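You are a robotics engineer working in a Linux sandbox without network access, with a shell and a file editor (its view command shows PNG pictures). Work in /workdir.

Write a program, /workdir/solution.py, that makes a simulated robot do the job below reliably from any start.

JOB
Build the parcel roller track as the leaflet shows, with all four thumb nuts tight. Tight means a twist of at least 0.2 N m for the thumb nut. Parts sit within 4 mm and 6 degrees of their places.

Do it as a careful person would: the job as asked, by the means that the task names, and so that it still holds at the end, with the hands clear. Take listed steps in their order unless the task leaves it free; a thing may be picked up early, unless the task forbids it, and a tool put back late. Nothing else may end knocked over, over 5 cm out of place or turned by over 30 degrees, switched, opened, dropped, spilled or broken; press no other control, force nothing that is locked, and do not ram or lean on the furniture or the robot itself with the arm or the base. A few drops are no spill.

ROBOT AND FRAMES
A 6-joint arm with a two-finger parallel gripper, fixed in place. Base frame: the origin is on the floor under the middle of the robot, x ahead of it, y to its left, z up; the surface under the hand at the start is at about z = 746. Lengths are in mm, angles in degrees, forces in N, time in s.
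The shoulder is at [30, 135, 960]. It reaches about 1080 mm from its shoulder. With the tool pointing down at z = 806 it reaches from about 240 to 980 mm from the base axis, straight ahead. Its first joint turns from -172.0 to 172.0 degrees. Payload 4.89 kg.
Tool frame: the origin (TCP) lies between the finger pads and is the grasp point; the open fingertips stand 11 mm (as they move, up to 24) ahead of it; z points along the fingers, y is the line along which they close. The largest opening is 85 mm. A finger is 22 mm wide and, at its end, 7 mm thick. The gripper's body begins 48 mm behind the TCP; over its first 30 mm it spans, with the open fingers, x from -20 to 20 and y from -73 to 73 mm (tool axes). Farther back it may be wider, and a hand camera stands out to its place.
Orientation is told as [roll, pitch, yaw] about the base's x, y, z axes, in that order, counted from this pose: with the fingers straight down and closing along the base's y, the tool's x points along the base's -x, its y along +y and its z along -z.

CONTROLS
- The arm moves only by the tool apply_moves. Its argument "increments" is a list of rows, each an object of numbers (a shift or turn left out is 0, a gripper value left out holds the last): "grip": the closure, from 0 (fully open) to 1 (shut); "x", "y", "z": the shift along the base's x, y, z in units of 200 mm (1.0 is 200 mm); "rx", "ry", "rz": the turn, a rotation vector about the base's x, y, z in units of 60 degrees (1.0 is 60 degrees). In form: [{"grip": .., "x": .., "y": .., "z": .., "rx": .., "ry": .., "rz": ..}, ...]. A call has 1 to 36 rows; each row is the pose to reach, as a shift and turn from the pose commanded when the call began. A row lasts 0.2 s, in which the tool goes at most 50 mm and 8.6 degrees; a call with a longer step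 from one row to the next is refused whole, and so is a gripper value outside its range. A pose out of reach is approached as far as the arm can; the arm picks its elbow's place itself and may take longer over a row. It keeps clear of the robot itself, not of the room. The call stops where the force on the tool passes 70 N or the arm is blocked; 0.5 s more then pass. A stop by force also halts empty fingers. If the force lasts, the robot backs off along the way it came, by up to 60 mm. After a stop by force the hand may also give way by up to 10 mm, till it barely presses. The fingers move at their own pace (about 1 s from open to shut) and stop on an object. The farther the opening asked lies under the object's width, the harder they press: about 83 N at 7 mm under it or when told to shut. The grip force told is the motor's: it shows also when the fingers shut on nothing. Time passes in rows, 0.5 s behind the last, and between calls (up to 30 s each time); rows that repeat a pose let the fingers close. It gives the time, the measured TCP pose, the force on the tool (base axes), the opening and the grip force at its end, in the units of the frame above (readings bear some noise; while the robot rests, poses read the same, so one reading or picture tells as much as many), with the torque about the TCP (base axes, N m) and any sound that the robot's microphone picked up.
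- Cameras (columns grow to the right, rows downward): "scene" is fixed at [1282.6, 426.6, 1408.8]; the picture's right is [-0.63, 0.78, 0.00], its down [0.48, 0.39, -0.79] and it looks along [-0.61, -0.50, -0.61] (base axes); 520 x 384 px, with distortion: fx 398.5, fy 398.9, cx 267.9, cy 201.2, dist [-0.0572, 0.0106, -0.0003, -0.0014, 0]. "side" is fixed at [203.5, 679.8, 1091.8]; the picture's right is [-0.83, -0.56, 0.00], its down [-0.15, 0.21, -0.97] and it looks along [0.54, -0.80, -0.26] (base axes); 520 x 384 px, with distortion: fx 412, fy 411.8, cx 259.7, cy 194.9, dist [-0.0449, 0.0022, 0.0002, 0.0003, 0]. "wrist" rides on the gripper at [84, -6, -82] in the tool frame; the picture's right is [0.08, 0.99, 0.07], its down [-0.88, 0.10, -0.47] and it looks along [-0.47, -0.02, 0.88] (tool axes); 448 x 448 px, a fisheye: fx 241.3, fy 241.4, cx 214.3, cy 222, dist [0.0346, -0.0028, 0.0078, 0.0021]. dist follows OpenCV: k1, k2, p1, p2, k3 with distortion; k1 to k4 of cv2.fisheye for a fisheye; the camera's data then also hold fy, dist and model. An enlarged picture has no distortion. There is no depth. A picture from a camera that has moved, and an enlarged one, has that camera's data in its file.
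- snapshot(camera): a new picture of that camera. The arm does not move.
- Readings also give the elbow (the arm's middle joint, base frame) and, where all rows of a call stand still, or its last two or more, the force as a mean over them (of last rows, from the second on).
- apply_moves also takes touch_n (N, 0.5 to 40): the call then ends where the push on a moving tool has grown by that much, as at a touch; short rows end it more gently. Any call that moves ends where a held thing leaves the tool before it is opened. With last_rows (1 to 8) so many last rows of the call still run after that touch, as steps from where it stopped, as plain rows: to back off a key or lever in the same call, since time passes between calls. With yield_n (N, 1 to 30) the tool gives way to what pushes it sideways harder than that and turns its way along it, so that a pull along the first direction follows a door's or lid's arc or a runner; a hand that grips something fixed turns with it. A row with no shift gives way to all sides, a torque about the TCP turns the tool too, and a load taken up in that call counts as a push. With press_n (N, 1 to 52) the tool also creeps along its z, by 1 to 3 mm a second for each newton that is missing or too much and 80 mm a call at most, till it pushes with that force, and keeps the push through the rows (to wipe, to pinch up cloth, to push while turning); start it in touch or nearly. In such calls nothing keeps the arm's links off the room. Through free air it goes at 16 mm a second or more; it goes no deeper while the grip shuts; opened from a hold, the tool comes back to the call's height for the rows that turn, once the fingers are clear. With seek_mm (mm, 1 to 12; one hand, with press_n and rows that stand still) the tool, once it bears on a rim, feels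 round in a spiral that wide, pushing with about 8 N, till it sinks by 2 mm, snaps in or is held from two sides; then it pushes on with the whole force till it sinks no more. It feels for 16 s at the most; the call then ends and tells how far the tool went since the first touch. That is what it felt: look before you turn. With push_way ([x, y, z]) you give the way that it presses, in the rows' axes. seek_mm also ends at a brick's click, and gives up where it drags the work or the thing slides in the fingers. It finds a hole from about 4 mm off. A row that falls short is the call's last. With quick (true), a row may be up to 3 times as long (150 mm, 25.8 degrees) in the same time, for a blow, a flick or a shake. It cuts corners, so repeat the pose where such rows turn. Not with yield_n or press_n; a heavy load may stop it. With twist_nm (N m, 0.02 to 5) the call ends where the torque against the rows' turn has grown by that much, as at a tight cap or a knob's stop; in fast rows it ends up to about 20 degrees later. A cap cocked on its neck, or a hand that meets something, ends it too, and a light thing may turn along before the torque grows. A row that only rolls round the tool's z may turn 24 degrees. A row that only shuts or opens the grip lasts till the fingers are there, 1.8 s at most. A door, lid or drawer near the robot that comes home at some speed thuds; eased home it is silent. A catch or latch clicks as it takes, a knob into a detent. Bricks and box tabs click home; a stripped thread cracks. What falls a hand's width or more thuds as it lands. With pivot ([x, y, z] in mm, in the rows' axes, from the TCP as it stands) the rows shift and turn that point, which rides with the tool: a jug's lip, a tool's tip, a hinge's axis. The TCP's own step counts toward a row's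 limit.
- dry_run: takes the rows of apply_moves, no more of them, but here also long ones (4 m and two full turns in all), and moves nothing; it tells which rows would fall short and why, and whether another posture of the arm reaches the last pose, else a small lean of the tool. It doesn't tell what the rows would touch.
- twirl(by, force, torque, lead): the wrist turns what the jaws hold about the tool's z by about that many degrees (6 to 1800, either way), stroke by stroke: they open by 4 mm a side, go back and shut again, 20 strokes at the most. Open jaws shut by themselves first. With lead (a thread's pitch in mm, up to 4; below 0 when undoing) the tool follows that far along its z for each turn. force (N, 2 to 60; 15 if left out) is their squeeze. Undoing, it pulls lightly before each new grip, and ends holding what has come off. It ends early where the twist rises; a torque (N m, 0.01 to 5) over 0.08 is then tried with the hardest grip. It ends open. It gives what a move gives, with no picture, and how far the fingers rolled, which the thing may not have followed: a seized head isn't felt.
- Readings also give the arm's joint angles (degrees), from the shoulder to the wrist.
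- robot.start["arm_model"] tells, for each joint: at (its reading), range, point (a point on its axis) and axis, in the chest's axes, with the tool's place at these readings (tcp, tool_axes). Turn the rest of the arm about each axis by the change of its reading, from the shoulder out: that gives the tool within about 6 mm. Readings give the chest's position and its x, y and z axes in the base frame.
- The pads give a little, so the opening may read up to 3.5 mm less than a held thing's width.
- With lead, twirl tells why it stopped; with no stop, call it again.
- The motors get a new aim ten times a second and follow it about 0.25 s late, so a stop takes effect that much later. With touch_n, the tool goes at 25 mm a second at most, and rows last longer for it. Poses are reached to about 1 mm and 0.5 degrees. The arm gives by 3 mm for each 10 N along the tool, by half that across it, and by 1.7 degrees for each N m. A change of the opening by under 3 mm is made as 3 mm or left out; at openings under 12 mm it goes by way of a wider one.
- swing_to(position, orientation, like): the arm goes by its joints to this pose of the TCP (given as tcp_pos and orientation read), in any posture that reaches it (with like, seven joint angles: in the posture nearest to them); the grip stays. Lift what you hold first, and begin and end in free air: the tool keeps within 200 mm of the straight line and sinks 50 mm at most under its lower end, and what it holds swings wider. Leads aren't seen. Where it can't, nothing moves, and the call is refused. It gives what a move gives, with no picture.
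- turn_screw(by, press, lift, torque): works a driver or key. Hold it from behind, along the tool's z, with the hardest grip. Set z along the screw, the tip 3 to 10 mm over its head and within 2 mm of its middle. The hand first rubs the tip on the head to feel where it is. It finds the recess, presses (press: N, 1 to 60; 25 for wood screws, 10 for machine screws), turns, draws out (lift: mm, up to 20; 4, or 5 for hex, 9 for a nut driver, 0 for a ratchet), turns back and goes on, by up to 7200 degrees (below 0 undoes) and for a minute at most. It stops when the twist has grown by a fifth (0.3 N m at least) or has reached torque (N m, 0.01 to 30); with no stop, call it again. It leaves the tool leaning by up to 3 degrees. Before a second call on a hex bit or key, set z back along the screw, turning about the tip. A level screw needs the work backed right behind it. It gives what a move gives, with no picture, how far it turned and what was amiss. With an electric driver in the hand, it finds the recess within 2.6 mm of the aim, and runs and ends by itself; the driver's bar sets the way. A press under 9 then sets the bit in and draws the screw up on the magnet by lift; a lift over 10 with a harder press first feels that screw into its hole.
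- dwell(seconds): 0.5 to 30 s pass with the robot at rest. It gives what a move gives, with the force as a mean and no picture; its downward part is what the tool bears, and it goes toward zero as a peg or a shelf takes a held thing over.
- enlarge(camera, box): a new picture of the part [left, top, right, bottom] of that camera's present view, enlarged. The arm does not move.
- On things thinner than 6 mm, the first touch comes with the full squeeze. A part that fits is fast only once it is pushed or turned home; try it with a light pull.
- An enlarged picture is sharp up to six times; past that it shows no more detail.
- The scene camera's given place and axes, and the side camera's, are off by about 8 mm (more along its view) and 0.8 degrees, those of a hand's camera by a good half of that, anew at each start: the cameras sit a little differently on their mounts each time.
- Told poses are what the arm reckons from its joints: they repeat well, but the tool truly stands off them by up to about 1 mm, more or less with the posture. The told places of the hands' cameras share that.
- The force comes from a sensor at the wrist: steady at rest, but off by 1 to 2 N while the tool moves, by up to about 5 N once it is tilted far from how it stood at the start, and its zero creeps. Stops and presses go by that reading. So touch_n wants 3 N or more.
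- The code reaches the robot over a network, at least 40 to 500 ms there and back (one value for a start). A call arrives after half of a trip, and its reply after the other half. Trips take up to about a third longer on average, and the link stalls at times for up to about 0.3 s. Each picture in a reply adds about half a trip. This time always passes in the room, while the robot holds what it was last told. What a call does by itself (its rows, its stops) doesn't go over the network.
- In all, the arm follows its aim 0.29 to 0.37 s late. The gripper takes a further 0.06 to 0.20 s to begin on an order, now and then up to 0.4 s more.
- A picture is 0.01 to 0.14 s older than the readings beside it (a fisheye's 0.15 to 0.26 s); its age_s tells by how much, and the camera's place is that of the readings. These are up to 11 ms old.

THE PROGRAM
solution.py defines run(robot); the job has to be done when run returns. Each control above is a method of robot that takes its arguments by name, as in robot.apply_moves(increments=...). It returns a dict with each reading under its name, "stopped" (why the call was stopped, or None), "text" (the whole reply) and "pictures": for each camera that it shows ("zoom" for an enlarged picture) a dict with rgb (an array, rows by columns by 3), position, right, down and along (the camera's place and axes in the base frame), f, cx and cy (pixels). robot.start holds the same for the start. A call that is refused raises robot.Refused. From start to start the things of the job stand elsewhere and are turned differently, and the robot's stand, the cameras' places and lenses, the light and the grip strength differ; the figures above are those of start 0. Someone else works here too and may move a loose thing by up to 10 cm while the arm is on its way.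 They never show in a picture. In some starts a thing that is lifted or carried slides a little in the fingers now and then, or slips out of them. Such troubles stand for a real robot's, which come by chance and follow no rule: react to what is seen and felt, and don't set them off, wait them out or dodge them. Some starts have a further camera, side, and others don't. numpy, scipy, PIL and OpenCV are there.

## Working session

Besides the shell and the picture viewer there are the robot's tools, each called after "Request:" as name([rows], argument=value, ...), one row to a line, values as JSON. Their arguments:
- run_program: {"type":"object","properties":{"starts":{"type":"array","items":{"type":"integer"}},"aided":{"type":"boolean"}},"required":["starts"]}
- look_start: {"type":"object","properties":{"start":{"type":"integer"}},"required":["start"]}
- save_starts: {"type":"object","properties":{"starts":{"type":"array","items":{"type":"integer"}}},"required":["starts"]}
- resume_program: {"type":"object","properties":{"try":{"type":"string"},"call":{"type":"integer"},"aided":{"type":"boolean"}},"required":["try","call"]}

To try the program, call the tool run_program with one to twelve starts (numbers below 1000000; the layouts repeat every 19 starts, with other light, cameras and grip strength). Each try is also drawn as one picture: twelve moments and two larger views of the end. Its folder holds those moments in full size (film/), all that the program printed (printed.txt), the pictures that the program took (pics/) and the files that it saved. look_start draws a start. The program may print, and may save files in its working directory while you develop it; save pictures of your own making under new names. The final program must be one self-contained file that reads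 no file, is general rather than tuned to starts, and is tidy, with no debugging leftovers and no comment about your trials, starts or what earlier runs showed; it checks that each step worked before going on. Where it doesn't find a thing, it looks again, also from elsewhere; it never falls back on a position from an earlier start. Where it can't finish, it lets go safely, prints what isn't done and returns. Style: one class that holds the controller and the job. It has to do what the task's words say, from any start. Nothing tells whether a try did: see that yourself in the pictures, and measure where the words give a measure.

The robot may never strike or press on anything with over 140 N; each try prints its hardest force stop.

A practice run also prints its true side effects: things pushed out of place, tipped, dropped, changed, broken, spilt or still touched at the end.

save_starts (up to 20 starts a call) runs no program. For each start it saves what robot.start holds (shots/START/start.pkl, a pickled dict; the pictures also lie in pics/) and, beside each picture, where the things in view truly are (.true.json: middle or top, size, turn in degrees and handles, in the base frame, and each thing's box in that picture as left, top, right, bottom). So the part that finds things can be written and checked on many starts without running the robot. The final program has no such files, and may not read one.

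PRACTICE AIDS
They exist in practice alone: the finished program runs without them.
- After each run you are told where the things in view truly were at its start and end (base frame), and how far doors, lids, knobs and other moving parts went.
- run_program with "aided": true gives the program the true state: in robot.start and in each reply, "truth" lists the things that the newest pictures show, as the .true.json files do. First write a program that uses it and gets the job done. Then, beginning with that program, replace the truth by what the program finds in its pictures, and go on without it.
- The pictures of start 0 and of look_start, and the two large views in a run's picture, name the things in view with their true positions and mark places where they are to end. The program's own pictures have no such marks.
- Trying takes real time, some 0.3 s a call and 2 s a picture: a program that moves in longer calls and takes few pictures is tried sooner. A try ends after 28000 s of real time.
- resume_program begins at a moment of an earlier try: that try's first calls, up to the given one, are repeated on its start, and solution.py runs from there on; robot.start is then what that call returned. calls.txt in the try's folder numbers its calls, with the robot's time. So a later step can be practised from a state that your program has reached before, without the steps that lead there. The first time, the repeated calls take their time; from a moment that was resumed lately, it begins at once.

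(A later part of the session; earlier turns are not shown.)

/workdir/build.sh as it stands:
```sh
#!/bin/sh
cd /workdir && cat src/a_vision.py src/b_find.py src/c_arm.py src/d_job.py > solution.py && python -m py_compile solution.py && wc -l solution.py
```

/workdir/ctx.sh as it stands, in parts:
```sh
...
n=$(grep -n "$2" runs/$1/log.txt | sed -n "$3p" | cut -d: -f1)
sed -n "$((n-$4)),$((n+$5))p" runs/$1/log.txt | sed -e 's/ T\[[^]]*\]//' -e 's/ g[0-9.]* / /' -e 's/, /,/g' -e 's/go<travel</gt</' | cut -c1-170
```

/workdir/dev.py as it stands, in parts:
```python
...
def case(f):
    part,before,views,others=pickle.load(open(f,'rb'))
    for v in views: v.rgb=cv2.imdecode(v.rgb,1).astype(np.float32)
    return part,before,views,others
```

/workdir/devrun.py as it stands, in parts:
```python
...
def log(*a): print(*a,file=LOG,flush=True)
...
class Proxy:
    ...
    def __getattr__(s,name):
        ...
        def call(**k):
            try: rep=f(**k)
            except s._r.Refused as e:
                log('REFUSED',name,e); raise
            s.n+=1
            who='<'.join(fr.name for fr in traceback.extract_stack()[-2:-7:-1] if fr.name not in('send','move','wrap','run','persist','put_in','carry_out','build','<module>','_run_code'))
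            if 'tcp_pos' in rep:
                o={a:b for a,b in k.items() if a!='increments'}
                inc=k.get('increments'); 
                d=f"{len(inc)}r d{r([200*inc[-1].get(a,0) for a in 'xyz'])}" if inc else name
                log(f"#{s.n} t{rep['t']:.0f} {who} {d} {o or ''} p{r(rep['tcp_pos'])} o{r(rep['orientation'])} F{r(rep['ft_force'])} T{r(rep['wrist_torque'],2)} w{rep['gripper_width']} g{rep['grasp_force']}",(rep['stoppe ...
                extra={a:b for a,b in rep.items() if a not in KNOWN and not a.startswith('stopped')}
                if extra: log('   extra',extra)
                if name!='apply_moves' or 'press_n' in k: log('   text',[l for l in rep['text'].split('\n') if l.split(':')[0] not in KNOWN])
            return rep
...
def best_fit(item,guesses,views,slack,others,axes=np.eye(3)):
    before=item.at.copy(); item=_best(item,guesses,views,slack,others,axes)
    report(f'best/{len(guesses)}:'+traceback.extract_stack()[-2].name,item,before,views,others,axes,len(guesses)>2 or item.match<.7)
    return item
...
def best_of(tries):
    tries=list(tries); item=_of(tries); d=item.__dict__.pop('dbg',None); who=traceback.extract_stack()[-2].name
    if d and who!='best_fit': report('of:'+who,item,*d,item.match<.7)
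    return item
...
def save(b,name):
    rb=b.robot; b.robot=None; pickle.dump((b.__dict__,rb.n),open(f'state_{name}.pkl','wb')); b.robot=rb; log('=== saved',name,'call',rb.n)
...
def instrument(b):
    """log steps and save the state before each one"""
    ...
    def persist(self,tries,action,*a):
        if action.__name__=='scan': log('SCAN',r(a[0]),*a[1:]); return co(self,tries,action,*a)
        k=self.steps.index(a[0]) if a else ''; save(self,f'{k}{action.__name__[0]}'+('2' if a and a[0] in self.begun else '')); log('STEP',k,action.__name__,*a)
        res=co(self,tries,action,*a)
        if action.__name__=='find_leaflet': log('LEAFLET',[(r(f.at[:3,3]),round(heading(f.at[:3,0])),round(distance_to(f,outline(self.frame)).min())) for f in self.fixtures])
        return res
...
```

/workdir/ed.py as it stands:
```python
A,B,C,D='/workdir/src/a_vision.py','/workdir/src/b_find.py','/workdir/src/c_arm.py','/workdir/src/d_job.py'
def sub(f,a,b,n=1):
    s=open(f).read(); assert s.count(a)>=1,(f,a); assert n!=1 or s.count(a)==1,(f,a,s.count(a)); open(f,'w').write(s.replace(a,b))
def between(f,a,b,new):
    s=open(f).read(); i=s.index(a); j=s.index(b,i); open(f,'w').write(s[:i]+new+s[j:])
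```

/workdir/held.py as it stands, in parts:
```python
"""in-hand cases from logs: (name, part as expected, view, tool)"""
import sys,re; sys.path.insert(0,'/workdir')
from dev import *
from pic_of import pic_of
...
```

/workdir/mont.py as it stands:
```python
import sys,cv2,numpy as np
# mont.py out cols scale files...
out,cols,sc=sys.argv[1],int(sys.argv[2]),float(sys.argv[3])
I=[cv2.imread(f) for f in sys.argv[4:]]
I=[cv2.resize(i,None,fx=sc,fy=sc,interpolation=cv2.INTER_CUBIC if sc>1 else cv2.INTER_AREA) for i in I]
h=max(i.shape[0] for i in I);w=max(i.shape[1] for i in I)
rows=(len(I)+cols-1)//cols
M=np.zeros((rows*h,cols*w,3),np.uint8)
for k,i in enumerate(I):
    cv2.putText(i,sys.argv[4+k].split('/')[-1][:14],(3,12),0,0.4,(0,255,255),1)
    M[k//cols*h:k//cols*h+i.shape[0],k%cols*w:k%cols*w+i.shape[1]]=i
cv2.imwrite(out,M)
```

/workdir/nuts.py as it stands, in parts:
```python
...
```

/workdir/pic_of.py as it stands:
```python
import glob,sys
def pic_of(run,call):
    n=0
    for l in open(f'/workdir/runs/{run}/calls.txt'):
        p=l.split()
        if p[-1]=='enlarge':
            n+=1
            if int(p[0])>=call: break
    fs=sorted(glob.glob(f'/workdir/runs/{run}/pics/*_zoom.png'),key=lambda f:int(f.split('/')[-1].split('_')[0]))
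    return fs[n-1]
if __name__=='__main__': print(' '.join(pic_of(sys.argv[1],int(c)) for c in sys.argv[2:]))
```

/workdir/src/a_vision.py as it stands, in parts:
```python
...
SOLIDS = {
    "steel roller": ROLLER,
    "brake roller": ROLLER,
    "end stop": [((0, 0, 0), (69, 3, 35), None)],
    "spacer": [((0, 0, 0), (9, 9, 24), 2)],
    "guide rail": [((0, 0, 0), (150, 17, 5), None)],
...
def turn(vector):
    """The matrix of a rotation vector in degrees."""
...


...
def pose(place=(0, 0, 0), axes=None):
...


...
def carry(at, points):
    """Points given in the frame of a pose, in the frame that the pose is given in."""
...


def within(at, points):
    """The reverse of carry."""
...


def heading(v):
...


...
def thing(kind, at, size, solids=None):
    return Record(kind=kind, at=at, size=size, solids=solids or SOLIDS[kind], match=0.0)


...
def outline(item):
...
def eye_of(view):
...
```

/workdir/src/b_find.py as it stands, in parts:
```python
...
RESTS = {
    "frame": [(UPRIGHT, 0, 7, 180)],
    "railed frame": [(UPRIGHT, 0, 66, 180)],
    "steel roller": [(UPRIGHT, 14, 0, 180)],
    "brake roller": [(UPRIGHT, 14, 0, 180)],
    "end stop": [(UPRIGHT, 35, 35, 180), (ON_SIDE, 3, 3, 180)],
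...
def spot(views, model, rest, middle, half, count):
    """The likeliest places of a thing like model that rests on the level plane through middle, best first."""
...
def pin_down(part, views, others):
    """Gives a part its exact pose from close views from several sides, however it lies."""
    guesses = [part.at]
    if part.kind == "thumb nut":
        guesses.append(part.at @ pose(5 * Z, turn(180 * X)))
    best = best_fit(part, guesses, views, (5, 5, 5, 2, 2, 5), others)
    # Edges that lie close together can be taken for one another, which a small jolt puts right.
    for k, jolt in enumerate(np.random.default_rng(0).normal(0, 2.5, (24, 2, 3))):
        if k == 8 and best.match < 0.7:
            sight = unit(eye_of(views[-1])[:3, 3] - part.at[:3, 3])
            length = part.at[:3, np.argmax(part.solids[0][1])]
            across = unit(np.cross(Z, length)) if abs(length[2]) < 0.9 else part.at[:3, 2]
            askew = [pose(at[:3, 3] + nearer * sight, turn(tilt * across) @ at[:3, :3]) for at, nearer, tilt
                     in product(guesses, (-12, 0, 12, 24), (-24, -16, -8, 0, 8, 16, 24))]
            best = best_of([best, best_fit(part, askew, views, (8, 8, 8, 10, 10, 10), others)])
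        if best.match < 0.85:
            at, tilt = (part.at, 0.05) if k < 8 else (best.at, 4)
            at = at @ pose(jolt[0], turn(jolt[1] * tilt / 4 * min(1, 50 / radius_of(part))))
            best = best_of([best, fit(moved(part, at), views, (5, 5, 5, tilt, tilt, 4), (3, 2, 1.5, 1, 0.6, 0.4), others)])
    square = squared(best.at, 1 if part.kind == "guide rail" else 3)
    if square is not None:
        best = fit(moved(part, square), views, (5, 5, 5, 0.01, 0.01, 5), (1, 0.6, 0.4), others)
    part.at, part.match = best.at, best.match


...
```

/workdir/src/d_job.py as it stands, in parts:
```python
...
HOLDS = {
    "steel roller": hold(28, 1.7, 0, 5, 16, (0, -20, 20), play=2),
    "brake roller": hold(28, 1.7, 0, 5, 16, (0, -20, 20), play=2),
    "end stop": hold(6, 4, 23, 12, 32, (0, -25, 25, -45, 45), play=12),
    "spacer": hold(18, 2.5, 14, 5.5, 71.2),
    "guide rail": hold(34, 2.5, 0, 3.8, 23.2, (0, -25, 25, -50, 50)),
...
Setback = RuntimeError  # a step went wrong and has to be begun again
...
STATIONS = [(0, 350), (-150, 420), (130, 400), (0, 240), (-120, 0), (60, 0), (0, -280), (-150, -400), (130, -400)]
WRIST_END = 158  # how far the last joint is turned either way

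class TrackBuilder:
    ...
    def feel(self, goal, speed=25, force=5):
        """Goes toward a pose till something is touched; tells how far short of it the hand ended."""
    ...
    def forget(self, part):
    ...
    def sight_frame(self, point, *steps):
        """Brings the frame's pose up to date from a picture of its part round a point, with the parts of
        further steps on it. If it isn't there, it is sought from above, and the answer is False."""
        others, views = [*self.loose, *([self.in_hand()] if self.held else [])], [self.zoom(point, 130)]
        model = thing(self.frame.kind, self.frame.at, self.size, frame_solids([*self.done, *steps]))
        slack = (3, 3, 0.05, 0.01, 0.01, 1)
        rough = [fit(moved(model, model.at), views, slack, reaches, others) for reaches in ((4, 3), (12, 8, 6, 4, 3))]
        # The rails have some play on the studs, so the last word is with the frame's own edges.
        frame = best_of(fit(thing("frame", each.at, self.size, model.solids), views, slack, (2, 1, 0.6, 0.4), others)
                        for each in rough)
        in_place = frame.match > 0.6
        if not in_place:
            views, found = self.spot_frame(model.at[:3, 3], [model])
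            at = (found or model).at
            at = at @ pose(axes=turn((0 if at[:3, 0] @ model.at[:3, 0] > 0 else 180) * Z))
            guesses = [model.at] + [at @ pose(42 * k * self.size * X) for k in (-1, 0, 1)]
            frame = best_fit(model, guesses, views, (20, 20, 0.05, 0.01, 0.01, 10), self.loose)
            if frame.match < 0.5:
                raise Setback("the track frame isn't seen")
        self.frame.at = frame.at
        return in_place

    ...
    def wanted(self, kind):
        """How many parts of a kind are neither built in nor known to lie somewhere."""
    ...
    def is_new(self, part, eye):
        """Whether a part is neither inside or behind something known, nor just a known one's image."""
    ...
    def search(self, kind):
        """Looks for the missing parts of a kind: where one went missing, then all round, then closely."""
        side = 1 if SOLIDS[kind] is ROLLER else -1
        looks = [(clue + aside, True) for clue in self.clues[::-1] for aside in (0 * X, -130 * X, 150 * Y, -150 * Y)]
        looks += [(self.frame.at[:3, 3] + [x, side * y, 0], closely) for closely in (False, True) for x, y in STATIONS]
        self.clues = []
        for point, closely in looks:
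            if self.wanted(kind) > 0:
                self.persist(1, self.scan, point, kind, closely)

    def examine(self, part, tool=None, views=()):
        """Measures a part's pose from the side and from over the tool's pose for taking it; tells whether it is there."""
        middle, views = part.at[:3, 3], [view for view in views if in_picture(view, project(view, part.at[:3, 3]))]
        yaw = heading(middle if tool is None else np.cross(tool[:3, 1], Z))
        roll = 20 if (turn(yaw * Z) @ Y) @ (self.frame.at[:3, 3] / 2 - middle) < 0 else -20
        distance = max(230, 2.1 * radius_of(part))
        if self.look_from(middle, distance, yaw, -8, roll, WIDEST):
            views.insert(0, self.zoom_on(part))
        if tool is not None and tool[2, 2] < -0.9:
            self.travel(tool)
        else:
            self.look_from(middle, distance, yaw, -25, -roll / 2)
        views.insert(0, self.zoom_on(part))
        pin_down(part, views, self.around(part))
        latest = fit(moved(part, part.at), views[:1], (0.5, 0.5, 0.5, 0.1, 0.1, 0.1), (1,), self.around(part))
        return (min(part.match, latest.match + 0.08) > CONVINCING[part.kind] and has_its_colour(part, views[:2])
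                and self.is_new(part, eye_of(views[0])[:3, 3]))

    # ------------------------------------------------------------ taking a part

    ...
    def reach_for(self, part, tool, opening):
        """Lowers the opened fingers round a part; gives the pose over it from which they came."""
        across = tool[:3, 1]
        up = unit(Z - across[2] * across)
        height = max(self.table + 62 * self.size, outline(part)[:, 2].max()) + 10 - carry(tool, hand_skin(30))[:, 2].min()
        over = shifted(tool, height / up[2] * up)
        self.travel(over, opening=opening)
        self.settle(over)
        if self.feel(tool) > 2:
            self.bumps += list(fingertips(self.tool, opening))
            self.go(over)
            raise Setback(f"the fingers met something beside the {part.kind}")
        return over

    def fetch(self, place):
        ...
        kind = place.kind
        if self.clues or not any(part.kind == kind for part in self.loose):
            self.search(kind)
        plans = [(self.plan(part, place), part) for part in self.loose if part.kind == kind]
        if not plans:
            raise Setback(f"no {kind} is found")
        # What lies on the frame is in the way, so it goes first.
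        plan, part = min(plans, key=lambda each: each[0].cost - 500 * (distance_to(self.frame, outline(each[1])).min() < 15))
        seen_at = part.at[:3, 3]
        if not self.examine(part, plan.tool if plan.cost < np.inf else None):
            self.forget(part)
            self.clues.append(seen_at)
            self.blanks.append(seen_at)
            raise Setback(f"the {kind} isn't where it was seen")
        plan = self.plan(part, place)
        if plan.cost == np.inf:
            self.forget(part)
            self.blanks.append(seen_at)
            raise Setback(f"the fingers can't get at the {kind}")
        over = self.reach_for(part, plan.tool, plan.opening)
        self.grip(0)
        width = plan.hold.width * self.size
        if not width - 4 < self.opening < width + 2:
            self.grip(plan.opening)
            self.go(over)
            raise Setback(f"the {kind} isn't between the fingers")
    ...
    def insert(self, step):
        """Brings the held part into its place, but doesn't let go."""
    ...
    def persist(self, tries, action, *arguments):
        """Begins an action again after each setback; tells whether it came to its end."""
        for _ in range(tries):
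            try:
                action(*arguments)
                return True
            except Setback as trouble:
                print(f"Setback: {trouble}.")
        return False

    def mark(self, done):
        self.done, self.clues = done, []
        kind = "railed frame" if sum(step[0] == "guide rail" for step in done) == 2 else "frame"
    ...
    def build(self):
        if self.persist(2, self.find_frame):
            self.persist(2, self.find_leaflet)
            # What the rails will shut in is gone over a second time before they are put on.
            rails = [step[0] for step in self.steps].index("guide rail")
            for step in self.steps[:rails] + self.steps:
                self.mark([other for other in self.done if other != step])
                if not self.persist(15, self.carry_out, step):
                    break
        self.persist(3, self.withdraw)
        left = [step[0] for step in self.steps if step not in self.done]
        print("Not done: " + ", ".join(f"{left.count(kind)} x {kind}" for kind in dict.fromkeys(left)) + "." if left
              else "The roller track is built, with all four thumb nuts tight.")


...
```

Request:
run_program(starts=[50,51,52,53,54,55])

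```text
start 50: the program ran to its end; ended at 1614 s after 866 calls; force stops 0; side effects: none; picture: runs/025_start50/film.png
truly, at the start (base frame, mm): track frame middle [636.0, -25.0, 781.0], turned -55.0 degrees; steel roller middle [426.0, 285.0, 765.0], turned 10.0 degrees; steel roller middle [464.0, 291.0, 765.0], turned 10.0 degrees; steel roller middle [541.0, 304.0, 765.0], turned 10.0 degrees; steel roller middle [579.0, 310.0, 765.0], turned 10.0 degrees; steel roller middle [502.0, 298.0, 765.0], turned -170.0 degrees; steel roller middle [655.0, 323.0, 765.0], turned 10.0 degrees; brake roller middle [615.0, 332.0, 765.0], turned -170.0 degrees; steel roller middle [694.0, 330.0, 765.0], turned 10.0 degrees; spacer middle [490.0, -450.0, 774.0], turned -34.0 degrees; spacer middle [529.0, -466.0, 774.0], turned -25.0 degrees; spacer middle [576.0, -445.0, 774.0], turned 59.0 degrees; spacer middle [591.0, -473.0, 774.0], turned 163.0 degrees; guide rail middle [608.0, -298.0, 766.0], turned -180.0 degrees; guide rail middle [606.0, -352.0, 766.0], turned -176.0 degrees; end stop middle [695.0, -470.0, 784.0], turned -92.0 degrees
truly, at the end (base frame, mm): track frame middle [636.0, -25.0, 781.0], turned -54.0 degrees; steel roller middle [614.0, 4.0, 776.0], turned -54.0 degrees; steel roller middle [592.0, 36.0, 776.0], turned -54.0 degrees; steel roller middle [706.0, -122.0, 776.0], turned -54.0 degrees; steel roller middle [660.0, -59.0, 776.0], turned -54.0 degrees; steel roller middle [637.0, -27.0, 776.0], turned 126.0 degrees; steel roller middle [570.0, 67.0, 776.0], turned -54.0 degrees; brake roller middle [682.0, -92.0, 776.0], turned -54.0 degrees; steel roller middle [548.0, 99.0, 776.0], turned -54.0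 degrees; spacer middle [634.0, 104.0, 774.0], turned 47.0 degrees; spacer middle [758.0, -69.0, 774.0], turned 70.0 degrees; spacer middle [638.0, -155.0, 774.0], turned 152.0 degrees; spacer middle [514.0, 18.0, 774.0], turned -102.0 degrees; guide rail middle [696.0, 18.0, 801.0], turned 125.0 degrees; guide rail middle [576.0, -68.0, 801.0], turned 126.0 degrees; end stop middle [726.0, -152.0, 790.0], turned -54.0 degrees
Setback: the fingers can't get at the steel roller.
The roller track is built, with all four thumb nuts tight.

start 51: the program ran to its end; ended at 1995 s after 1022 calls; force stops 0; side effects: none; picture: runs/025_start51/film.png
truly, at the start (base frame, mm): track frame middle [652.0, -10.0, 792.0], turned -89.0 degrees; steel roller middle [440.0, 280.0, 774.0], turned 15.0 degrees; steel roller middle [482.0, 291.0, 774.0], turned 15.0 degrees; steel roller middle [565.0, 312.0, 774.0], turned 15.0 degrees; steel roller middle [606.0, 323.0, 774.0], turned 15.0 degrees; steel roller middle [523.0, 301.0, 774.0], turned -165.0 degrees; steel roller middle [689.0, 344.0, 774.0], turned -164.0 degrees; brake roller middle [648.0, 334.0, 774.0], turned -165.0 degrees; steel roller middle [731.0, 355.0, 774.0], turned 15.0 degrees; spacer middle [516.0, -417.0, 784.0], turned 67.0 degrees; spacer middle [523.0, -385.0, 784.0], turned -7.0 degrees; spacer middle [574.0, -366.0, 784.0], turned 12.0 degrees; spacer middle [677.0, -441.0, 784.0], turned -170.0 degrees; guide rail middle [649.0, -237.0, 775.0], turned 176.0 degrees; guide rail middle [662.0, -322.0, 775.0], turned -8.0 degrees; end stop middle [776.0, -422.0, 795.0], turned 97.0 degrees
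truly, at the end (base frame, mm): track frame middle [652.0, -9.0, 792.0], turned -89.0 degrees; steel roller middle [653.0, -141.0, 786.0], turned -90.0 degrees; steel roller middle [650.0, 159.0, 786.0], turned -89.0 degrees; steel roller middle [651.0, 31.0, 786.0], turned -89.0 degrees; steel roller middle [653.0, -56.0, 786.0], turned -89.0 degrees; steel roller middle [652.0, -13.0, 786.0], turned 90.0 degrees; steel roller middle [651.0, 74.0, 786.0], turned 91.0 degrees; brake roller middle [653.0, -99.0, 786.0], turned 90.0 degrees; steel roller middle [650.0, 116.0, 786.0], turned -89.0 degrees; spacer middle [569.0, 107.0, 784.0], turned 127.0 degrees; spacer middle [571.0, -128.0, 784.0], turned 68.0 degrees; spacer middle [735.0, -126.0, 784.0], turned 75.0 degrees; spacer middle [732.0, 108.0, 784.0], turned -124.0 degrees; guide rail middle [734.0, -8.0, 814.0], turned 90.0 degrees; guide rail middle [569.0, -11.0, 814.0], turned -89.0 degrees; end stop middle [653.0, -182.0, 801.0], turned 91.0 degrees
Setback: the steel roller isn't where it was seen.
The roller track is built, with all four thumb nuts tight.

start 52: the program ran to its end; ended at 1507 s after 854 calls; force stops 0; side effects: none; picture: runs/025_start52/film.png
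truly, at the start (base frame, mm): track frame middle [606.0, 6.0, 791.0], turned -101.0 degrees; steel roller middle [409.0, 373.0, 774.0], turned -15.0 degrees; steel roller middle [447.0, 363.0, 774.0], turned -15.0 degrees; steel roller middle [524.0, 343.0, 774.0], turned -15.0 degrees; steel roller middle [562.0, 332.0, 774.0], turned -15.0 degrees; steel roller middle [601.0, 322.0, 774.0], turned -15.0 degrees; steel roller middle [485.0, 353.0, 774.0], turned -15.0 degrees; brake roller middle [639.0, 312.0, 774.0], turned -15.0 degrees; steel roller middle [677.0, 302.0, 774.0], turned -14.0 degrees; spacer middle [400.0, -232.0, 776.0], turned 54.0 degrees; spacer middle [411.0, -444.0, 776.0], turned 10.0 degrees; spacer middle [533.0, -417.0, 784.0], turned -58.0 degrees; spacer middle [563.0, -400.0, 784.0], turned -106.0 degrees; guide rail middle [588.0, -241.0, 775.0], turned -3.0 degrees; guide rail middle [572.0, -303.0, 775.0], turned -178.0 degrees; end stop middle [665.0, -419.0, 794.0], turned 87.0 degrees
truly, at the end (base frame, mm): track frame middle [604.0, 7.0, 791.0], turned -100.0 degrees; steel roller middle [582.0, -113.0, 786.0], turned -100.0 degrees; steel roller middle [596.0, -34.0, 786.0], turned -100.0 degrees; steel roller middle [611.0, 43.0, 786.0], turned -101.0 degrees; steel roller middle [604.0, 5.0, 786.0], turned -100.0 degrees; steel roller middle [625.0, 122.0, 786.0], turned -100.0 degrees; steel roller middle [618.0, 83.0, 786.0], turned -100.0 degrees; brake roller middle [589.0, -74.0, 786.0], turned -100.0 degrees; steel roller middle [633.0, 161.0, 786.0], turned -100.0 degrees; spacer middle [510.0, -87.0, 784.0], turned 103.0 degrees; spacer middle [698.0, 100.0, 784.0], turned 58.0 degrees; spacer middle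 [658.0, -114.0, 784.0], turned -53.0 degrees; spacer middle [550.0, 128.0, 784.0], turned -127.0 degrees; guide rail middle [679.0, -7.0, 811.0], turned -101.0 degrees; guide rail middle [530.0, 21.0, 811.0], turned 80.0 degrees; end stop middle [575.0, -149.0, 800.0], turned 80.0 degrees
The roller track is built, with all four thumb nuts tight.

start 53: the program ran to its end; ended at 1379 s after 828 calls; force stops 0; side effects: none; picture: runs/025_start53/film.png
truly, at the start (base frame, mm): track frame middle [660.0, -61.0, 796.0], turned -104.0 degrees; steel roller middle [484.0, 289.0, 779.0], turned -15.0 degrees; steel roller middle [522.0, 278.0, 779.0], turned -16.0 degrees; steel roller middle [600.0, 258.0, 779.0], turned -15.0 degrees; steel roller middle [638.0, 248.0, 779.0], turned -15.0 degrees; steel roller middle [561.0, 268.0, 779.0], turned 165.0 degrees; steel roller middle [716.0, 227.0, 779.0], turned -15.0 degrees; brake roller middle [677.0, 237.0, 779.0], turned 165.0 degrees; steel roller middle [754.0, 217.0, 779.0], turned -15.0 degrees; spacer middle [428.0, -524.0, 781.0], turned 83.0 degrees; spacer middle [497.0, -459.0, 789.0], turned 35.0 degrees; spacer middle [511.0, -525.0, 789.0], turned 149.0 degrees; spacer middle [589.0, -490.0, 789.0], turned -126.0 degrees; guide rail middle [609.0, -346.0, 780.0], turned -180.0 degrees; guide rail middle [612.0, -393.0, 780.0], turned 179.0 degrees; end stop middle [696.0, -511.0, 799.0], turned 89.0 degrees
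truly, at the end (base frame, mm): track frame middle [660.0, -61.0, 796.0], turned -103.0 degrees; steel roller middle [687.0, 53.0, 791.0], turned -104.0 degrees; steel roller middle [678.0, 14.0, 791.0], turned -103.0 degrees; steel roller middle [658.0, -63.0, 791.0], turned -103.0 degrees; steel roller middle [631.0, -181.0, 791.0], turned -103.0 degrees; steel roller middle [669.0, -25.0, 791.0], turned 77.0 degrees; steel roller middle [650.0, -103.0, 791.0], turned -103.0 degrees; brake roller middle [641.0, -142.0, 791.0], turned 76.0 degrees; steel roller middle [697.0, 92.0, 791.0], turned -104.0 degrees; spacer middle [560.0, -150.0, 789.0], turned 129.0 degrees; spacer middle [612.0, 63.0, 789.0], turned 82.0 degrees; spacer middle [760.0, 27.0, 789.0], turned -166.0 degrees; spacer middle [709.0, -186.0, 789.0], turned -81.0 degrees; guide rail middle [734.0, -80.0, 816.0], turned 77.0 degrees; guide rail middle [586.0, -43.0, 816.0], turned 77.0 degrees; end stop middle [622.0, -217.0, 805.0], turned 77.0 degrees
Setback: the thumb nut isn't between the fingers.
Setback: the thumb nut isn't where it was seen.
The roller track is built, with all four thumb nuts tight.

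start 54: the program ran to its end; ended at 1364 s after 792 calls; force stops 0; side effects: none; picture: runs/025_start54/film.png
truly, at the start (base frame, mm): track frame middle [704.0, 70.0, 785.0], turned -84.0 degrees; steel roller middle [448.0, 387.0, 767.0], turned -4.0 degrees; steel roller middle [489.0, 384.0, 767.0], turned -4.0 degrees; steel roller middle [572.0, 378.0, 767.0], turned -4.0 degrees; steel roller middle [613.0, 375.0, 767.0], turned -4.0 degrees; steel roller middle [530.0, 381.0, 767.0], turned 176.0 degrees; steel roller middle [695.0, 368.0, 767.0], turned -4.0 degrees; brake roller middle [654.0, 372.0, 767.0], turned 176.0 degrees; steel roller middle [737.0, 365.0, 767.0], turned -4.0 degrees; spacer middle [525.0, -364.0, 778.0], turned -140.0 degrees; spacer middle [589.0, -359.0, 778.0], turned 87.0 degrees; spacer middle [616.0, -340.0, 778.0], turned -5.0 degrees; spacer middle [657.0, -341.0, 778.0], turned -2.0 degrees; guide rail middle [685.0, -174.0, 769.0], turned -5.0 degrees; guide rail middle [653.0, -230.0, 769.0], turned 173.0 degrees; end stop middle [767.0, -352.0, 788.0], turned 91.0 degrees
truly, at the end (base frame, mm): track frame middle [704.0, 70.0, 785.0], turned -85.0 degrees; steel roller middle [709.0, 26.0, 779.0], turned -84.0 degrees; steel roller middle [705.0, 67.0, 779.0], turned -85.0 degrees; steel roller middle [697.0, 150.0, 779.0], turned -85.0 degrees; steel roller middle [717.0, -57.0, 779.0], turned -85.0 degrees; steel roller middle [701.0, 108.0, 779.0], turned 96.0 degrees; steel roller middle [689.0, 232.0, 779.0], turned -85.0 degrees; brake roller middle [712.0, -15.0, 779.0], turned 95.0 degrees; steel roller middle [692.0, 191.0, 779.0], turned -84.0 degrees; spacer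 middle [772.0, 190.0, 777.0], turned -78.0 degrees; spacer middle [614.0, 176.0, 777.0], turned 108.0 degrees; spacer middle [636.0, -50.0, 777.0], turned -1.0 degrees; spacer middle [793.0, -36.0, 777.0], turned 32.0 degrees; guide rail middle [626.0, 62.0, 806.0], turned -85.0 degrees; guide rail middle [783.0, 77.0, 806.0], turned 95.0 degrees; end stop middle [720.0, -95.0, 794.0], turned 95.0 degrees
Setback: the fingers met something beside the steel roller.
The roller track is built, with all four thumb nuts tight.

start 55: the program ran to its end; ended at 1423 s after 848 calls; force stops 0; side effects: none; picture: runs/025_start55/film.png
truly, at the start (base frame, mm): track frame middle [672.0, 24.0, 795.0], turned -93.0 degrees; steel roller middle [705.0, 320.0, 778.0], turned 6.0 degrees; steel roller middle [509.0, 299.0, 778.0], turned 6.0 degrees; steel roller middle [587.0, 308.0, 778.0], turned 6.0 degrees; steel roller middle [627.0, 312.0, 778.0], turned 6.0 degrees; steel roller middle [467.0, 312.0, 778.0], turned -176.0 degrees; steel roller middle [548.0, 304.0, 778.0], turned 6.0 degrees; brake roller middle [666.0, 316.0, 778.0], turned -174.0 degrees; steel roller middle [745.0, 324.0, 778.0], turned 6.0 degrees; spacer middle [541.0, -386.0, 788.0], turned -112.0 degrees; spacer middle [593.0, -361.0, 788.0], turned 51.0 degrees; spacer middle [495.0, -364.0, 780.0], turned 157.0 degrees; spacer middle [678.0, -406.0, 788.0], turned 88.0 degrees; guide rail middle [726.0, -239.0, 779.0], turned 172.0 degrees; guide rail middle [719.0, -296.0, 779.0], turned 175.0 degrees; end stop middle [776.0, -418.0, 798.0], turned 80.0 degrees
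truly, at the end (base frame, mm): track frame middle [670.0, 24.0, 795.0], turned -93.0 degrees; steel roller middle [676.0, 140.0, 790.0], turned -93.0 degrees; steel roller middle [674.0, 100.0, 790.0], turned -93.0 degrees; steel roller middle [669.0, -18.0, 790.0], turned -93.0 degrees; steel roller middle [665.0, -98.0, 790.0], turned -93.0 degrees; steel roller middle [673.0, 61.0, 790.0], turned 87.0 degrees; steel roller middle [671.0, 21.0, 790.0], turned -93.0 degrees; brake roller middle [666.0, -58.0, 790.0], turned 87.0 degrees; steel roller middle [678.0, 179.0, 790.0], turned -93.0 degrees; spacer middle [741.0, -88.0, 788.0], turned -70.0 degrees; spacer middle [590.0, -82.0, 788.0], turned 94.0 degrees; spacer middle [751.0, 128.0, 788.0], turned -162.0 degrees; spacer middle [600.0, 135.0, 788.0], turned 132.0 degrees; guide rail middle [746.0, 20.0, 815.0], turned 87.0 degrees; guide rail middle [595.0, 27.0, 815.0], turned 88.0 degrees; end stop middle [664.0, -134.0, 804.0], turned 87.0 degrees
Setback: the fingers met something beside the steel roller.
Setback: the fingers met something beside the steel roller.
Setback: the fingers met something beside the steel roller.
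Setback: the fingers met something beside the steel roller.
Setback: the fingers met something beside the steel roller.
The roller track is built, with all four thumb nuts tight.
```

```bash
cd /workdir; python sum3.py runs/025_* | sed 's/the fingers met something beside the/bump/g' && python nuts.py runs/025_* | grep "|.*|"; ./build.sh
```

```text
025_start50 t1614 4@125:the fingers can't get at the steel roller. 6:pin63=0.32 12:seek 1:seat113=0.53 14:frame148=0.6 17:seek 18:seek
025_start51 t1995 0:pin12=0.4 0:pin25=0.34 0:pin27=0.35 0:pin29=0.39 0:pin31=0.48 0:pin33=0.38 0:pin35=0.4 0:pin37=0.41 0:pin39=0.39 0:pin41=0.35 0:pin43=0.36 0:pin45=0.35 0:pin47=0.36 0:pin49=0.27 0:pin51=0.36 6@273:the steel roller isn't where it was seen. 6:pin97=0.45 6:pin99=0.58 6:pin101=0.55 6:pin103=0.44 6:pin105=0.43 6:pin107=0.48 6:pin109=0.46 6:pin111=0.27 6:pin113=0.43 6:pin115=0.43 6:pin117=0.43 6:pin119=0.58 6:pin121=0.32 9:seek 14:seek 15:frame209=0.63 15:frame211=0.61 18:seek
025_start52 t1507 4@134:slid44 0.62>0.78 [-2.07,-0.11,0.83][0.0,0.4,0.1] 12:seek
025_start53 t1379 17@672:the thumb nut isn't between the fingers. 17:pin168=0.29 17@677:the thumb nut isn't where it was seen.
025_start54 t1364 1@70:slid24 0.62>0.82 [0.52,-0.81,-2.25][0.0,3.2,0.8] 6@182:bump steel roller. 9:seek 1:seat117=0.47 3:seat123=0.53 4:seat127=0.54 13:seek 15:frame161=0.63
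025_start55 t1423 6@177:bump steel roller. 6@186:bump steel roller. 6@195:bump steel roller. 6@204:bump steel roller. 6@213:bump steel roller. 9:seek 11:seek 12:seek 1:seat118=0.46 2:seat122=0.46 4:seat128=0.5 14:seek 15:frame162=0.62 15:seek 15:frame166=0.64 18:seek
25_start53 17: |s9 g22: 33 29 26 21 17 13 5 2 -1 25 |s10 g64: 34 43 32
25_start55 15: |s8 g29: 14 19 16 7 0 23 23 22 29 41 |s9 g75: 48 42 40
25_start55 18: |s1 g14: 5 7 5 6 8 9 10 9 7 8 |s8 g21: 6 10 16 20 21 31 29 37 43 48
1340 solution.py
```

```bash
cd /workdir && f() { sed -e 's/ T\[[^]]*\]//' -e 's/ g[0-9.]* / /' -e 's/, /,/g' -e 's/steel roller/SR/' | cut -c1-125; }; echo 50; sed -n '120,125p' runs/025_start50/log.txt | f;  echo 51; grep "SCAN\|fit:scan.*roller\|pin.*roller" runs/025_start51/log.txt | sed -n '1,14p' | f; echo ...; sed -n '268,285p' runs/025_start51/log.txt | grep -v "^#" | f; echo 55; sed -n '170,222p' runs/025_start55/log.txt | grep "pin\|feel" | f
```

```text
50
STEP 4 carry_out ('SR',(3.0,0,34),90)
#111 t223 go<travel<look_from 15r d[-128.2,342.5,51.9]  p[485.8,346.0,906.6] o[-20.0,0.1,99.8] F[0.7,0.5,1.2] w85.3 
#113 t226 go<travel<examine 6r d[59.8,-41.6,-44.5]  p[546.2,304.0,862.3] o[-0.1,-0.1,99.8] F[-0.6,0.0,0.2] w85.3 
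   pin38 SR m0.84 sc0.77 at[540.4,303.3,764.5] d[-5.4,-1.17,-0.42] a[-0.0,-0.0,-0.1]
   fit:examine39 SR m0.85 sc0.00 at[540.3,303.5,764.3] d[-0.14,0.21,-0.27] a[-0.0,-0.0,0.0]
PRINT Setback: the fingers can't get at the SR.
51
SCAN [652.6,340.3,750.6] SR False
   fit:scan5 SR m0.47 sc0.85 at[528.9,303.2,769.4] d[-0.31,0.33,-2.51] a[0.0,0.0,0.2]
   fit:scan6 SR m0.44 sc0.84 at[569.5,313.7,772.0] d[-0.33,-0.08,0.1] a[-0.0,-0.0,-0.2]
   fit:scan7 SR m0.86 sc0.84 at[481.7,291.1,772.9] d[-0.63,-0.83,0.95] a[0.0,0.0,-1.1]
   fit:scan8 SR m0.57 sc0.82 at[610.9,324.6,770.2] d[-1.1,-0.15,-1.66] a[0.0,0.0,0.7]
   fit:scan9 SR m0.85 sc0.79 at[688.9,344.6,772.5] d[0.35,-0.45,0.57] a[0.0,0.0,-0.7]
   fit:scan10 SR m0.62 sc0.77 at[731.9,355.6,772.6] d[-0.5,-0.4,0.7] a[-0.0,-0.0,-0.5]
   fit:scan11 brake roller m0.89 sc0.81 at[647.7,333.8,772.1] d[-0.27,-0.3,0.2] a[0.0,0.0,0.9]
   pin12 SR m0.40 sc0.72 at[448.2,284.2,772.6] d[-1.25,1.63,3.66] a[7.1,-0.5,0.3]
SCAN [502.6,410.3,750.6] SR False
SCAN [782.6,390.3,750.6] SR False
SCAN [652.6,230.3,750.6] SR False
SCAN [532.6,-9.7,750.6] SR False
SCAN [712.6,-9.7,750.6] SR False
...
STEP 6 carry_out ('SR',(129.0,0,34),90)
   pin95 SR m0.78 sc0.58 at[651.3,159.0,785.3] d[-2.75,-11.46,32.19] a[0.0,0.0,0.3]
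   fit:examine96 SR m0.75 sc0.00 at[651.7,159.0,785.1] d[0.38,0.01,-0.18] a[-0.0,0.0,-0.0]
PRINT Setback: the SR isn't where it was seen.
SCAN [654.1,170.4,753.1] SR True
   pin97 SR m0.45 sc0.76 at[655.1,-25.2,794.5] d[2.48,-1.88,-14.45] a[-10.2,21.4,2.3]
   fit:examine98 SR m0.44 sc0.00 at[655.1,-25.1,794.5] d[0.05,0.03,-0.01] a[-0.0,-0.0,-0.0]
   pin99 SR m0.58 sc0.70 at[652.7,56.9,773.0] d[-4.62,2.07,4.11] a[0.0,0.0,1.2]
   fit:examine100 SR m0.57 sc0.00 at[652.6,56.9,773.1] d[-0.08,-0.01,0.05] a[0.0,-0.0,-0.0]
55
   pin51 SR m0.82 sc0.78 at[627.8,313.9,778.9] d[1.49,0.41,2.74] a[0.0,-0.0,0.0]
#160 t306 feel<reach_for<fetch 12r d[-0.0,0.1,-51.7] {'touch_n': 5} p[627.8,313.7,801.2] o[0.1,0.1,95.9] F[-0.7,0.2,0.2] w29.
   pin53 SR m0.83 sc0.78 at[627.6,314.1,778.8] d[-0.16,0.19,-0.05] a[-0.0,0.0,0.0]
#168 t322 feel<reach_for<fetch 12r d[0.1,0.1,-51.7] {'touch_n': 5} p[626.0,332.7,800.0] o[0.0,0.1,95.9] F[-0.5,0.8,1.4] w29.2
   pin55 SR m0.84 sc0.78 at[628.2,314.0,778.4] d[0.56,-0.06,-0.41] a[0.0,0.0,-0.0]
#176 t337 feel<reach_for<fetch 12r d[0.0,-0.0,-52.2] {'touch_n': 5} p[630.1,295.5,800.5] o[0.0,0.0,95.9] F[-0.1,-0.4,-0.3] w2
   pin57 SR m0.79 sc0.78 at[628.0,314.1,779.0] d[-0.19,0.14,0.61] a[-0.0,-0.0,0.0]
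#184 t353 feel<reach_for<fetch 12r d[0.0,0.1,-52.4] {'touch_n': 5} p[626.6,329.5,801.4] o[-0.1,-9.8,95.9] F[-1.6,0.5,0.8] w30
   pin59 SR m0.71 sc0.78 at[628.4,314.6,778.1] d[0.39,0.49,-0.95] a[0.0,0.0,-0.0]
#192 t368 feel<reach_for<fetch 12r d[0.0,0.1,-53.4] {'touch_n': 5} p[630.8,292.4,802.6] o[0.0,-9.9,95.8] F[-0.1,0.3,0.4] w30.
   pin61 SR m0.82 sc0.78 at[628.6,314.3,778.6] d[0.25,-0.31,0.52] a[-0.0,-0.0,-0.4]
#200 t383 feel<reach_for<fetch 12r d[0.1,-0.0,-52.9] {'touch_n': 5} p[628.7,311.0,799.0] o[0.0,-10.0,95.3] F[-0.5,0.8,0.4] w2
```

```bash
cd /workdir && python - <<'E'
import cv2,numpy as np
a=[cv2.imread(f) for f in ('runs/025_start51/ov/012.jpg','runs/025_start55/ov/051.jpg')]
cv2.imwrite('pics/m.png',cv2.resize(np.hstack(a),None,fx=.55,fy=.55,interpolation=cv2.INTER_AREA))
E
grep "fit:scan.*steel\|pin.*steel roller m0.[6-9]" runs/025_start51/log.txt | sed -n '7,9p;15,19p' | cut -c1-120
```

```text
   pin53 steel roller m0.73 sc0.58 at[654.1, 170.4, 753.1] d[5.77, 8.13, -15.77] a[-0.0, -0.0, -2.3]
   pin55 steel roller m0.83 sc0.84 at[482.2, 291.1, 773.1] d[0.53, -0.03, 0.23] a[-0.0, -0.0, -0.1]
   pin62 steel roller m0.82 sc0.77 at[731.0, 355.6, 773.6] d[-0.83, -0.07, 1.01] a[-0.0, -0.0, 1.4]
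   pin123 steel roller m0.65 sc0.58 at[440.5, 280.5, 769.7] d[-5.89, 1.11, 0.78] a[-3.3, -1.8, 9.4]
   pin125 steel roller m0.86 sc0.58 at[440.7, 280.0, 773.5] d[0.22, -0.44, 3.77] a[3.1, 2.1, -0.2]
```

View /workdir/pics/m.png

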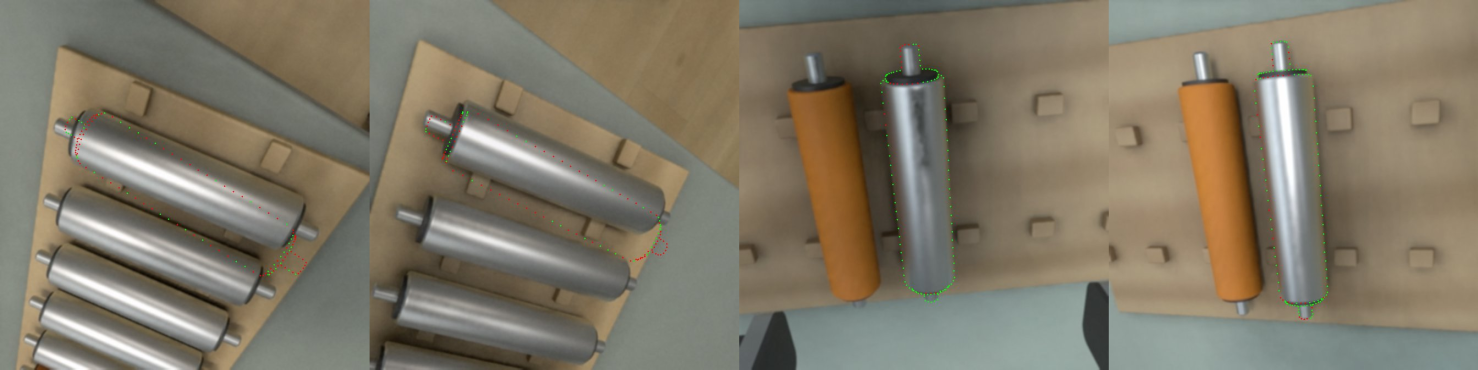

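```bash
cd /workdir && python mont.py pics/m.png 3 0.75 runs/025_start50/ov/148.jpg runs/025_start51/ov/211.jpg runs/025_start55/ov/162.jpg
```

```text
(no output)
```

View /workdir/pics/m.png

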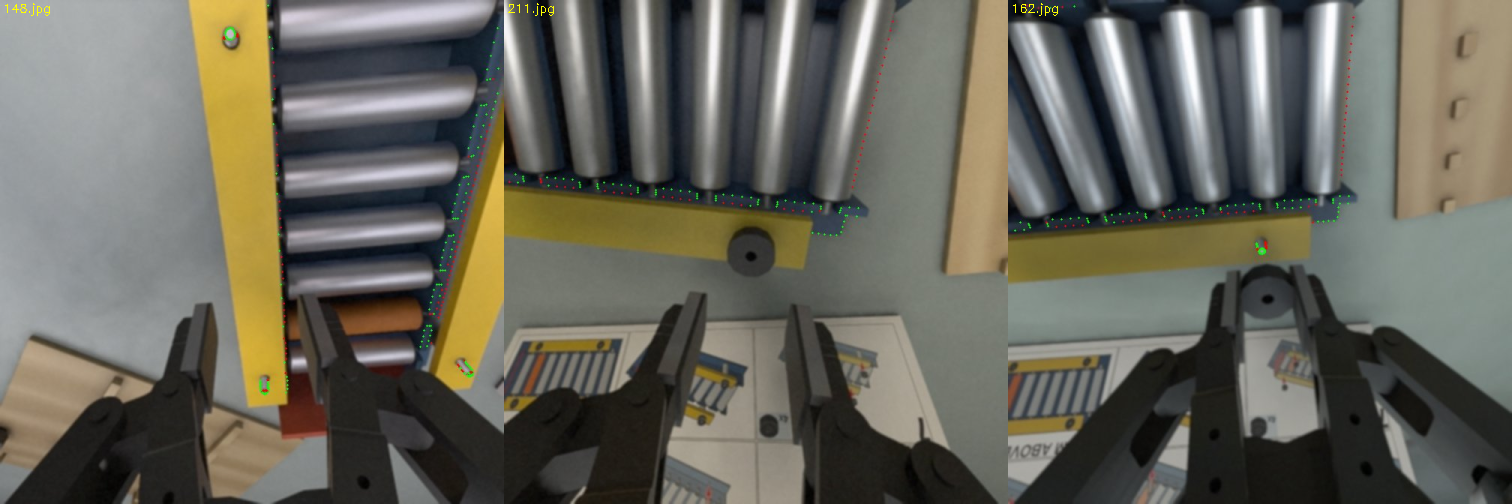

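```bash
cd /workdir && cp -r src src_v4 && cat > t44.py <<'E'
from held import *
part,before,views,others=case('runs/025_start51/cases/012.pkl')
print(before[:3,3],heading(before[:3,0]))
for v in views:
    for f in spot([v],part,RESTS[part.kind][0],before[:3,3]-14*Z,130,4): print(f.at[:3,3],round(heading(f.at[:3,0])),round(float(f.score),2),end=' | ')
    print()
t=time.time()
g=[pose(before[:3,3]+a*before[:3,1],turn(y*Z)@before[:3,:3]) for a,y in product((-8,0,8),(-9,0,9))]
b=best_fit(part,g,views,(5,5,5,2,2,5),others); print(b.at[:3,3],b.match,time.time()-t)
E
python t44.py
```

```text
[449.47 282.56 768.91] 98.03944494460754
[517.96 299.47 769.2 ] 104 0.75 | [477.33 288.53 769.2 ] 104 0.69 | [499.21 301.04 769.2 ] 120 0.65 | [536.72 302.6  769.2 ] 98 0.63 | 
[521.09 304.16 769.2 ] 109 0.64 | [496.08 252.59 769.2 ] 14 0.63 | [444.51 283.84 769.2 ] 101 0.63 | [489.83 294.79 769.2 ] 98 0.61 | 
[446.07 280.72 769.2 ] 98 0.7 | [474.2  288.53 769.2 ] 112 0.69 | [510.15 252.59 769.2 ] 14 0.64 | [491.39 247.9  769.2 ] 14 0.63 | 
[441.11 280.42 771.76] 0.6693548387096774 0.5947170257568359
```

```bash
cd /workdir && python - <<'E'
from ed import *
sub(B,'''    best = best_fit(part, guesses, views, (5, 5, 5, 2, 2, 5), others)
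''','''    best = best_fit(part, guesses, views, (5, 5, 5, 2, 2, 5), others)
    if best.match < 0.7:
        aside = [pose(part.at[:3, 3] + [x, y, 0], turn(yaw * Z) @ part.at[:3, :3]) for x, y, yaw in product((-8, 0, 8), repeat=3)]
        best = best_of([best, best_fit(part, aside, views, (5, 5, 5, 2, 2, 5), others)])
''')
sub(B,'''            at, tilt = (part.at, 0.05) if k < 8 else (best.at, 4)''','''            at, tilt = (part.at if k < 4 else best.at), (0.05 if k < 8 else 4)''')
sub(D,'''        in_place = frame.match > 0.6
''','''        in_place = frame.match > (0.45 if np.abs(carry(frame.at, within(model.at, point)) - point).max() < 2.5 else 0.6)
''')
sub(D,'''                and self.is_new(part, eye_of(views[0])[:3, 3]))

    # ---''','''                and outline(part)[:, 2].min() > self.table - 6 and self.is_new(part, eye_of(views[0])[:3, 3]))

    # ---''')
sub(D,'''        if self.feel(tool) > 2:
''','''        short = self.feel(tool)
        if 2 < short < 6:  # a finger may have to wedge a neighbour aside
            short = self.feel(tool, force=10)
        if short > 2.3:
''')
sub(D,'''        seen_at = part.at[:3, 3]
        if not self.examine(part, plan.tool if plan.cost < np.inf else None):
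            self.forget(part)
            self.clues.append(seen_at)
            self.blanks.append(seen_at)
            raise Setback(f"the {kind} isn't where it was seen")
        plan = self.plan(part, place)
        if plan.cost == np.inf:
''','''        seen_at = part.at[:3, 3]
        if not self.examine(part, plan.tool if plan.cost < np.inf else None):
            self.forget(part)
            self.clues.append(seen_at)
            self.blanks.append(seen_at)
            raise Setback(f"the {kind} isn't where it was seen")
        plan = self.plan(part, place)
        part.reaches += 1
        if plan.cost == np.inf or part.reaches > 6:
''')
sub(A,'solids=solids or SOLIDS[kind], match=0.0)','solids=solids or SOLIDS[kind], match=0.0, reaches=0)')
sub(D,'''        """Begins an action again after each setback; tells whether it came to its end."""
        for _ in range(tries):
            try:
                action(*arguments)
                return True
            except Setback as trouble:
                print(f"Setback: {trouble}.")
''','''        """Begins an action again after each setback; tells whether it came to its end."""
        deadline = self.reply["t"] + PATIENCE
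        for _ in range(tries):
            try:
                action(*arguments)
                return True
            except Setback as trouble:
                print(f"Setback: {trouble}.")
            if self.reply["t"] > deadline:
                break
''')
sub(D,'''WRIST_END = 158''','''PATIENCE = 2400  # s after which a step isn't begun again
WRIST_END = 158''')
sub(D,'self.persist(15, self.carry_out','self.persist(20, self.carry_out')
sub(D,'''        self.clues = []
        for point, closely in looks:
            if self.wanted(kind) > 0:
                self.persist(1, self.scan, point, kind, closely)
''','''        self.clues = []
        for point, closely in looks:
            if self.wanted(kind) > 0:
                elsewhere = turn(137 * len(self.blanks) * Z) @ X * min(10 * len(self.blanks), 40)  # for a fresh view
                self.persist(1, self.scan, point + elsewhere, kind, closely)
''')
E
cat t36.py | head -30
```

```text
from t33 import *
ev('new')
```

```bash
cd /workdir && for f in $(grep -l "slipped out" runs/*/log.txt); do echo $f; grep -B3 "slipped out" $f | grep "^#" | sed -e 's/ T\[[^]]*\]//' -e 's/ F\[[^]]*\]//' -e 's/ o\[[^]]*\]//' -e 's/, /,/g' | grep -v "grip<.*go<\|grip<go" | cut -c1-190; done 2>/dev/null | head -24
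```

```text
runs/015_start3/log.txt
#63 t128 go<settle<insert 4r d[-0.1,-0.0,0.0]  p[518.9,11.3,881.5] w18.0 g32.5 
#64 t130 feel<insert 7r d[-0.1,-0.0,-8.0] {'touch_n': 4} p[518.9,10.9,873.8] w18.0 g32.2 
#65 t132 feel<insert 15r d[0.0,0.0,-67.0] {'touch_n': 5} p[518.5,11.5,850.4] w0.0 g25.7 stopped in row 5: the held thing left the tool; the commanded pose is now the measured one
runs/017_start0/log.txt
#438 t940 go<travel<look_from 14r d[152.5,-8.8,198.9]  p[752.4,-149.6,1064.8] w0.0 g66.2 stopped in row 11: the held thing left the tool; the commanded pose is now the measured one
runs/017_start7/log.txt
#477 t794 go<travel<insert 11r d[-22.2,-275.0,-205.5]  p[693.4,2.2,903.9] w0.0 g33.4 stopped in row 8: the held thing left the tool; the commanded pose is now the measured one
#501 t826 go<travel<look_from 15r d[-7.0,-16.5,206.6]  p[833.7,83.8,987.8] w0.0 g34.2 stopped in row 7: the held thing left the tool; the commanded pose is now the measured one
runs/019_start10/log.txt
#567 t1053 go<travel<set_down 14r d[-167.8,-392.9,-206.9]  p[576.5,-352.6,890.9] w0.0 g64.2 stopped in row 11: the held thing left the tool; the commanded pose is now the measured one
runs/024_start42/log.txt
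#372 t748 grip<fetch 2r d[0.0,0.0,0.0]  p[761.0,-183.0,782.6] w32.3 g43.2 
#373 t750 go<fetch 6r d[-0.0,-0.0,51.7]  p[761.0,-183.1,834.6] w0.0 g2.6 stopped in row 6: the held thing left the tool; the commanded pose is now the measured one
```

```bash
cd /workdir && cat > stress.py <<'E'
"""dev only: drops parts on the way, to practise the recoveries"""
from devrun import *
import devrun
class Dropper(Proxy):
    def __init__(s,robot,drops,seed,n=0): Proxy.__init__(s,robot,n); s.drops=drops; s.rng=np.random.default_rng(seed); s.k=None; s.b=None
    def apply_moves(s,**k):
        call=Proxy.__getattr__(s,'apply_moves'); rows=k['increments']; names=[f.name for f in traceback.extract_stack()]
        if s.b and s.b.held and s.k in s.drops and 'insert' in names and 'travel' in names and len(rows)>6:
            s.drops.remove(s.k); j=int(s.rng.integers(0,len(rows)-3)); rows=[dict(x) for x in rows[:j+2]]
            for x in rows[j:]: x['grip']=float(1-(s.b.held.width+14)/85)
            log('DROP',s.k,'row',j,'of',len(k['increments'])-3); call(increments=rows)
            rep=dict(call(increments=[{'grip':1.0}]*2)); rep['stopped']='the held thing left the tool'; return rep
        return call(**k)
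def stress(robot,drops,steps=range(19),patience=900,seed=0):
    dev.print=lambda *a: log('PRINT',*a); dev.PATIENCE=patience
    p=Dropper(robot,list(drops),seed+int(os.getcwd().split('start')[-1])); b=TrackBuilder(p); p.b=b; instrument(b)
    def tighten(self,step): pass
    seated=TrackBuilder.is_seated
    TrackBuilder.tighten=tighten; TrackBuilder.is_seated=lambda self,step,proud=0: seated(self,step,HOLDS[step[0]].proud)
    try:
        b.persist(2,b.find_frame); b.persist(2,b.find_leaflet)
        for k in steps:
            p.k=k; t=b.reply['t']
            if not b.persist(20,b.carry_out,b.steps[k]):
                print('failed',k); log('PRINT Setback: FAILED'); p.snapshot(camera='scene'); p.n+=0
                if b.held: b.persist(2,b.withdraw)
                b.mark([*b.done,b.steps[k]])
        b.persist(3,b.withdraw)
    except Exception as e:
        log(traceback.format_exc()); print('ended:',repr(e))
    p.b=None; save(b,'end')
E
cat > solution.py <<'E'
import sys; sys.path.insert(0,'/workdir')
from stress import *
def run(robot): stress(robot,[0,3,6,7,8,9,10,11,12,13,14,15,16,17,18])
E
python -c "
import os; os.chdir('/tmp'); import sys; sys.path.insert(0,'/workdir'); import solution"
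```

```text
(no output)
```

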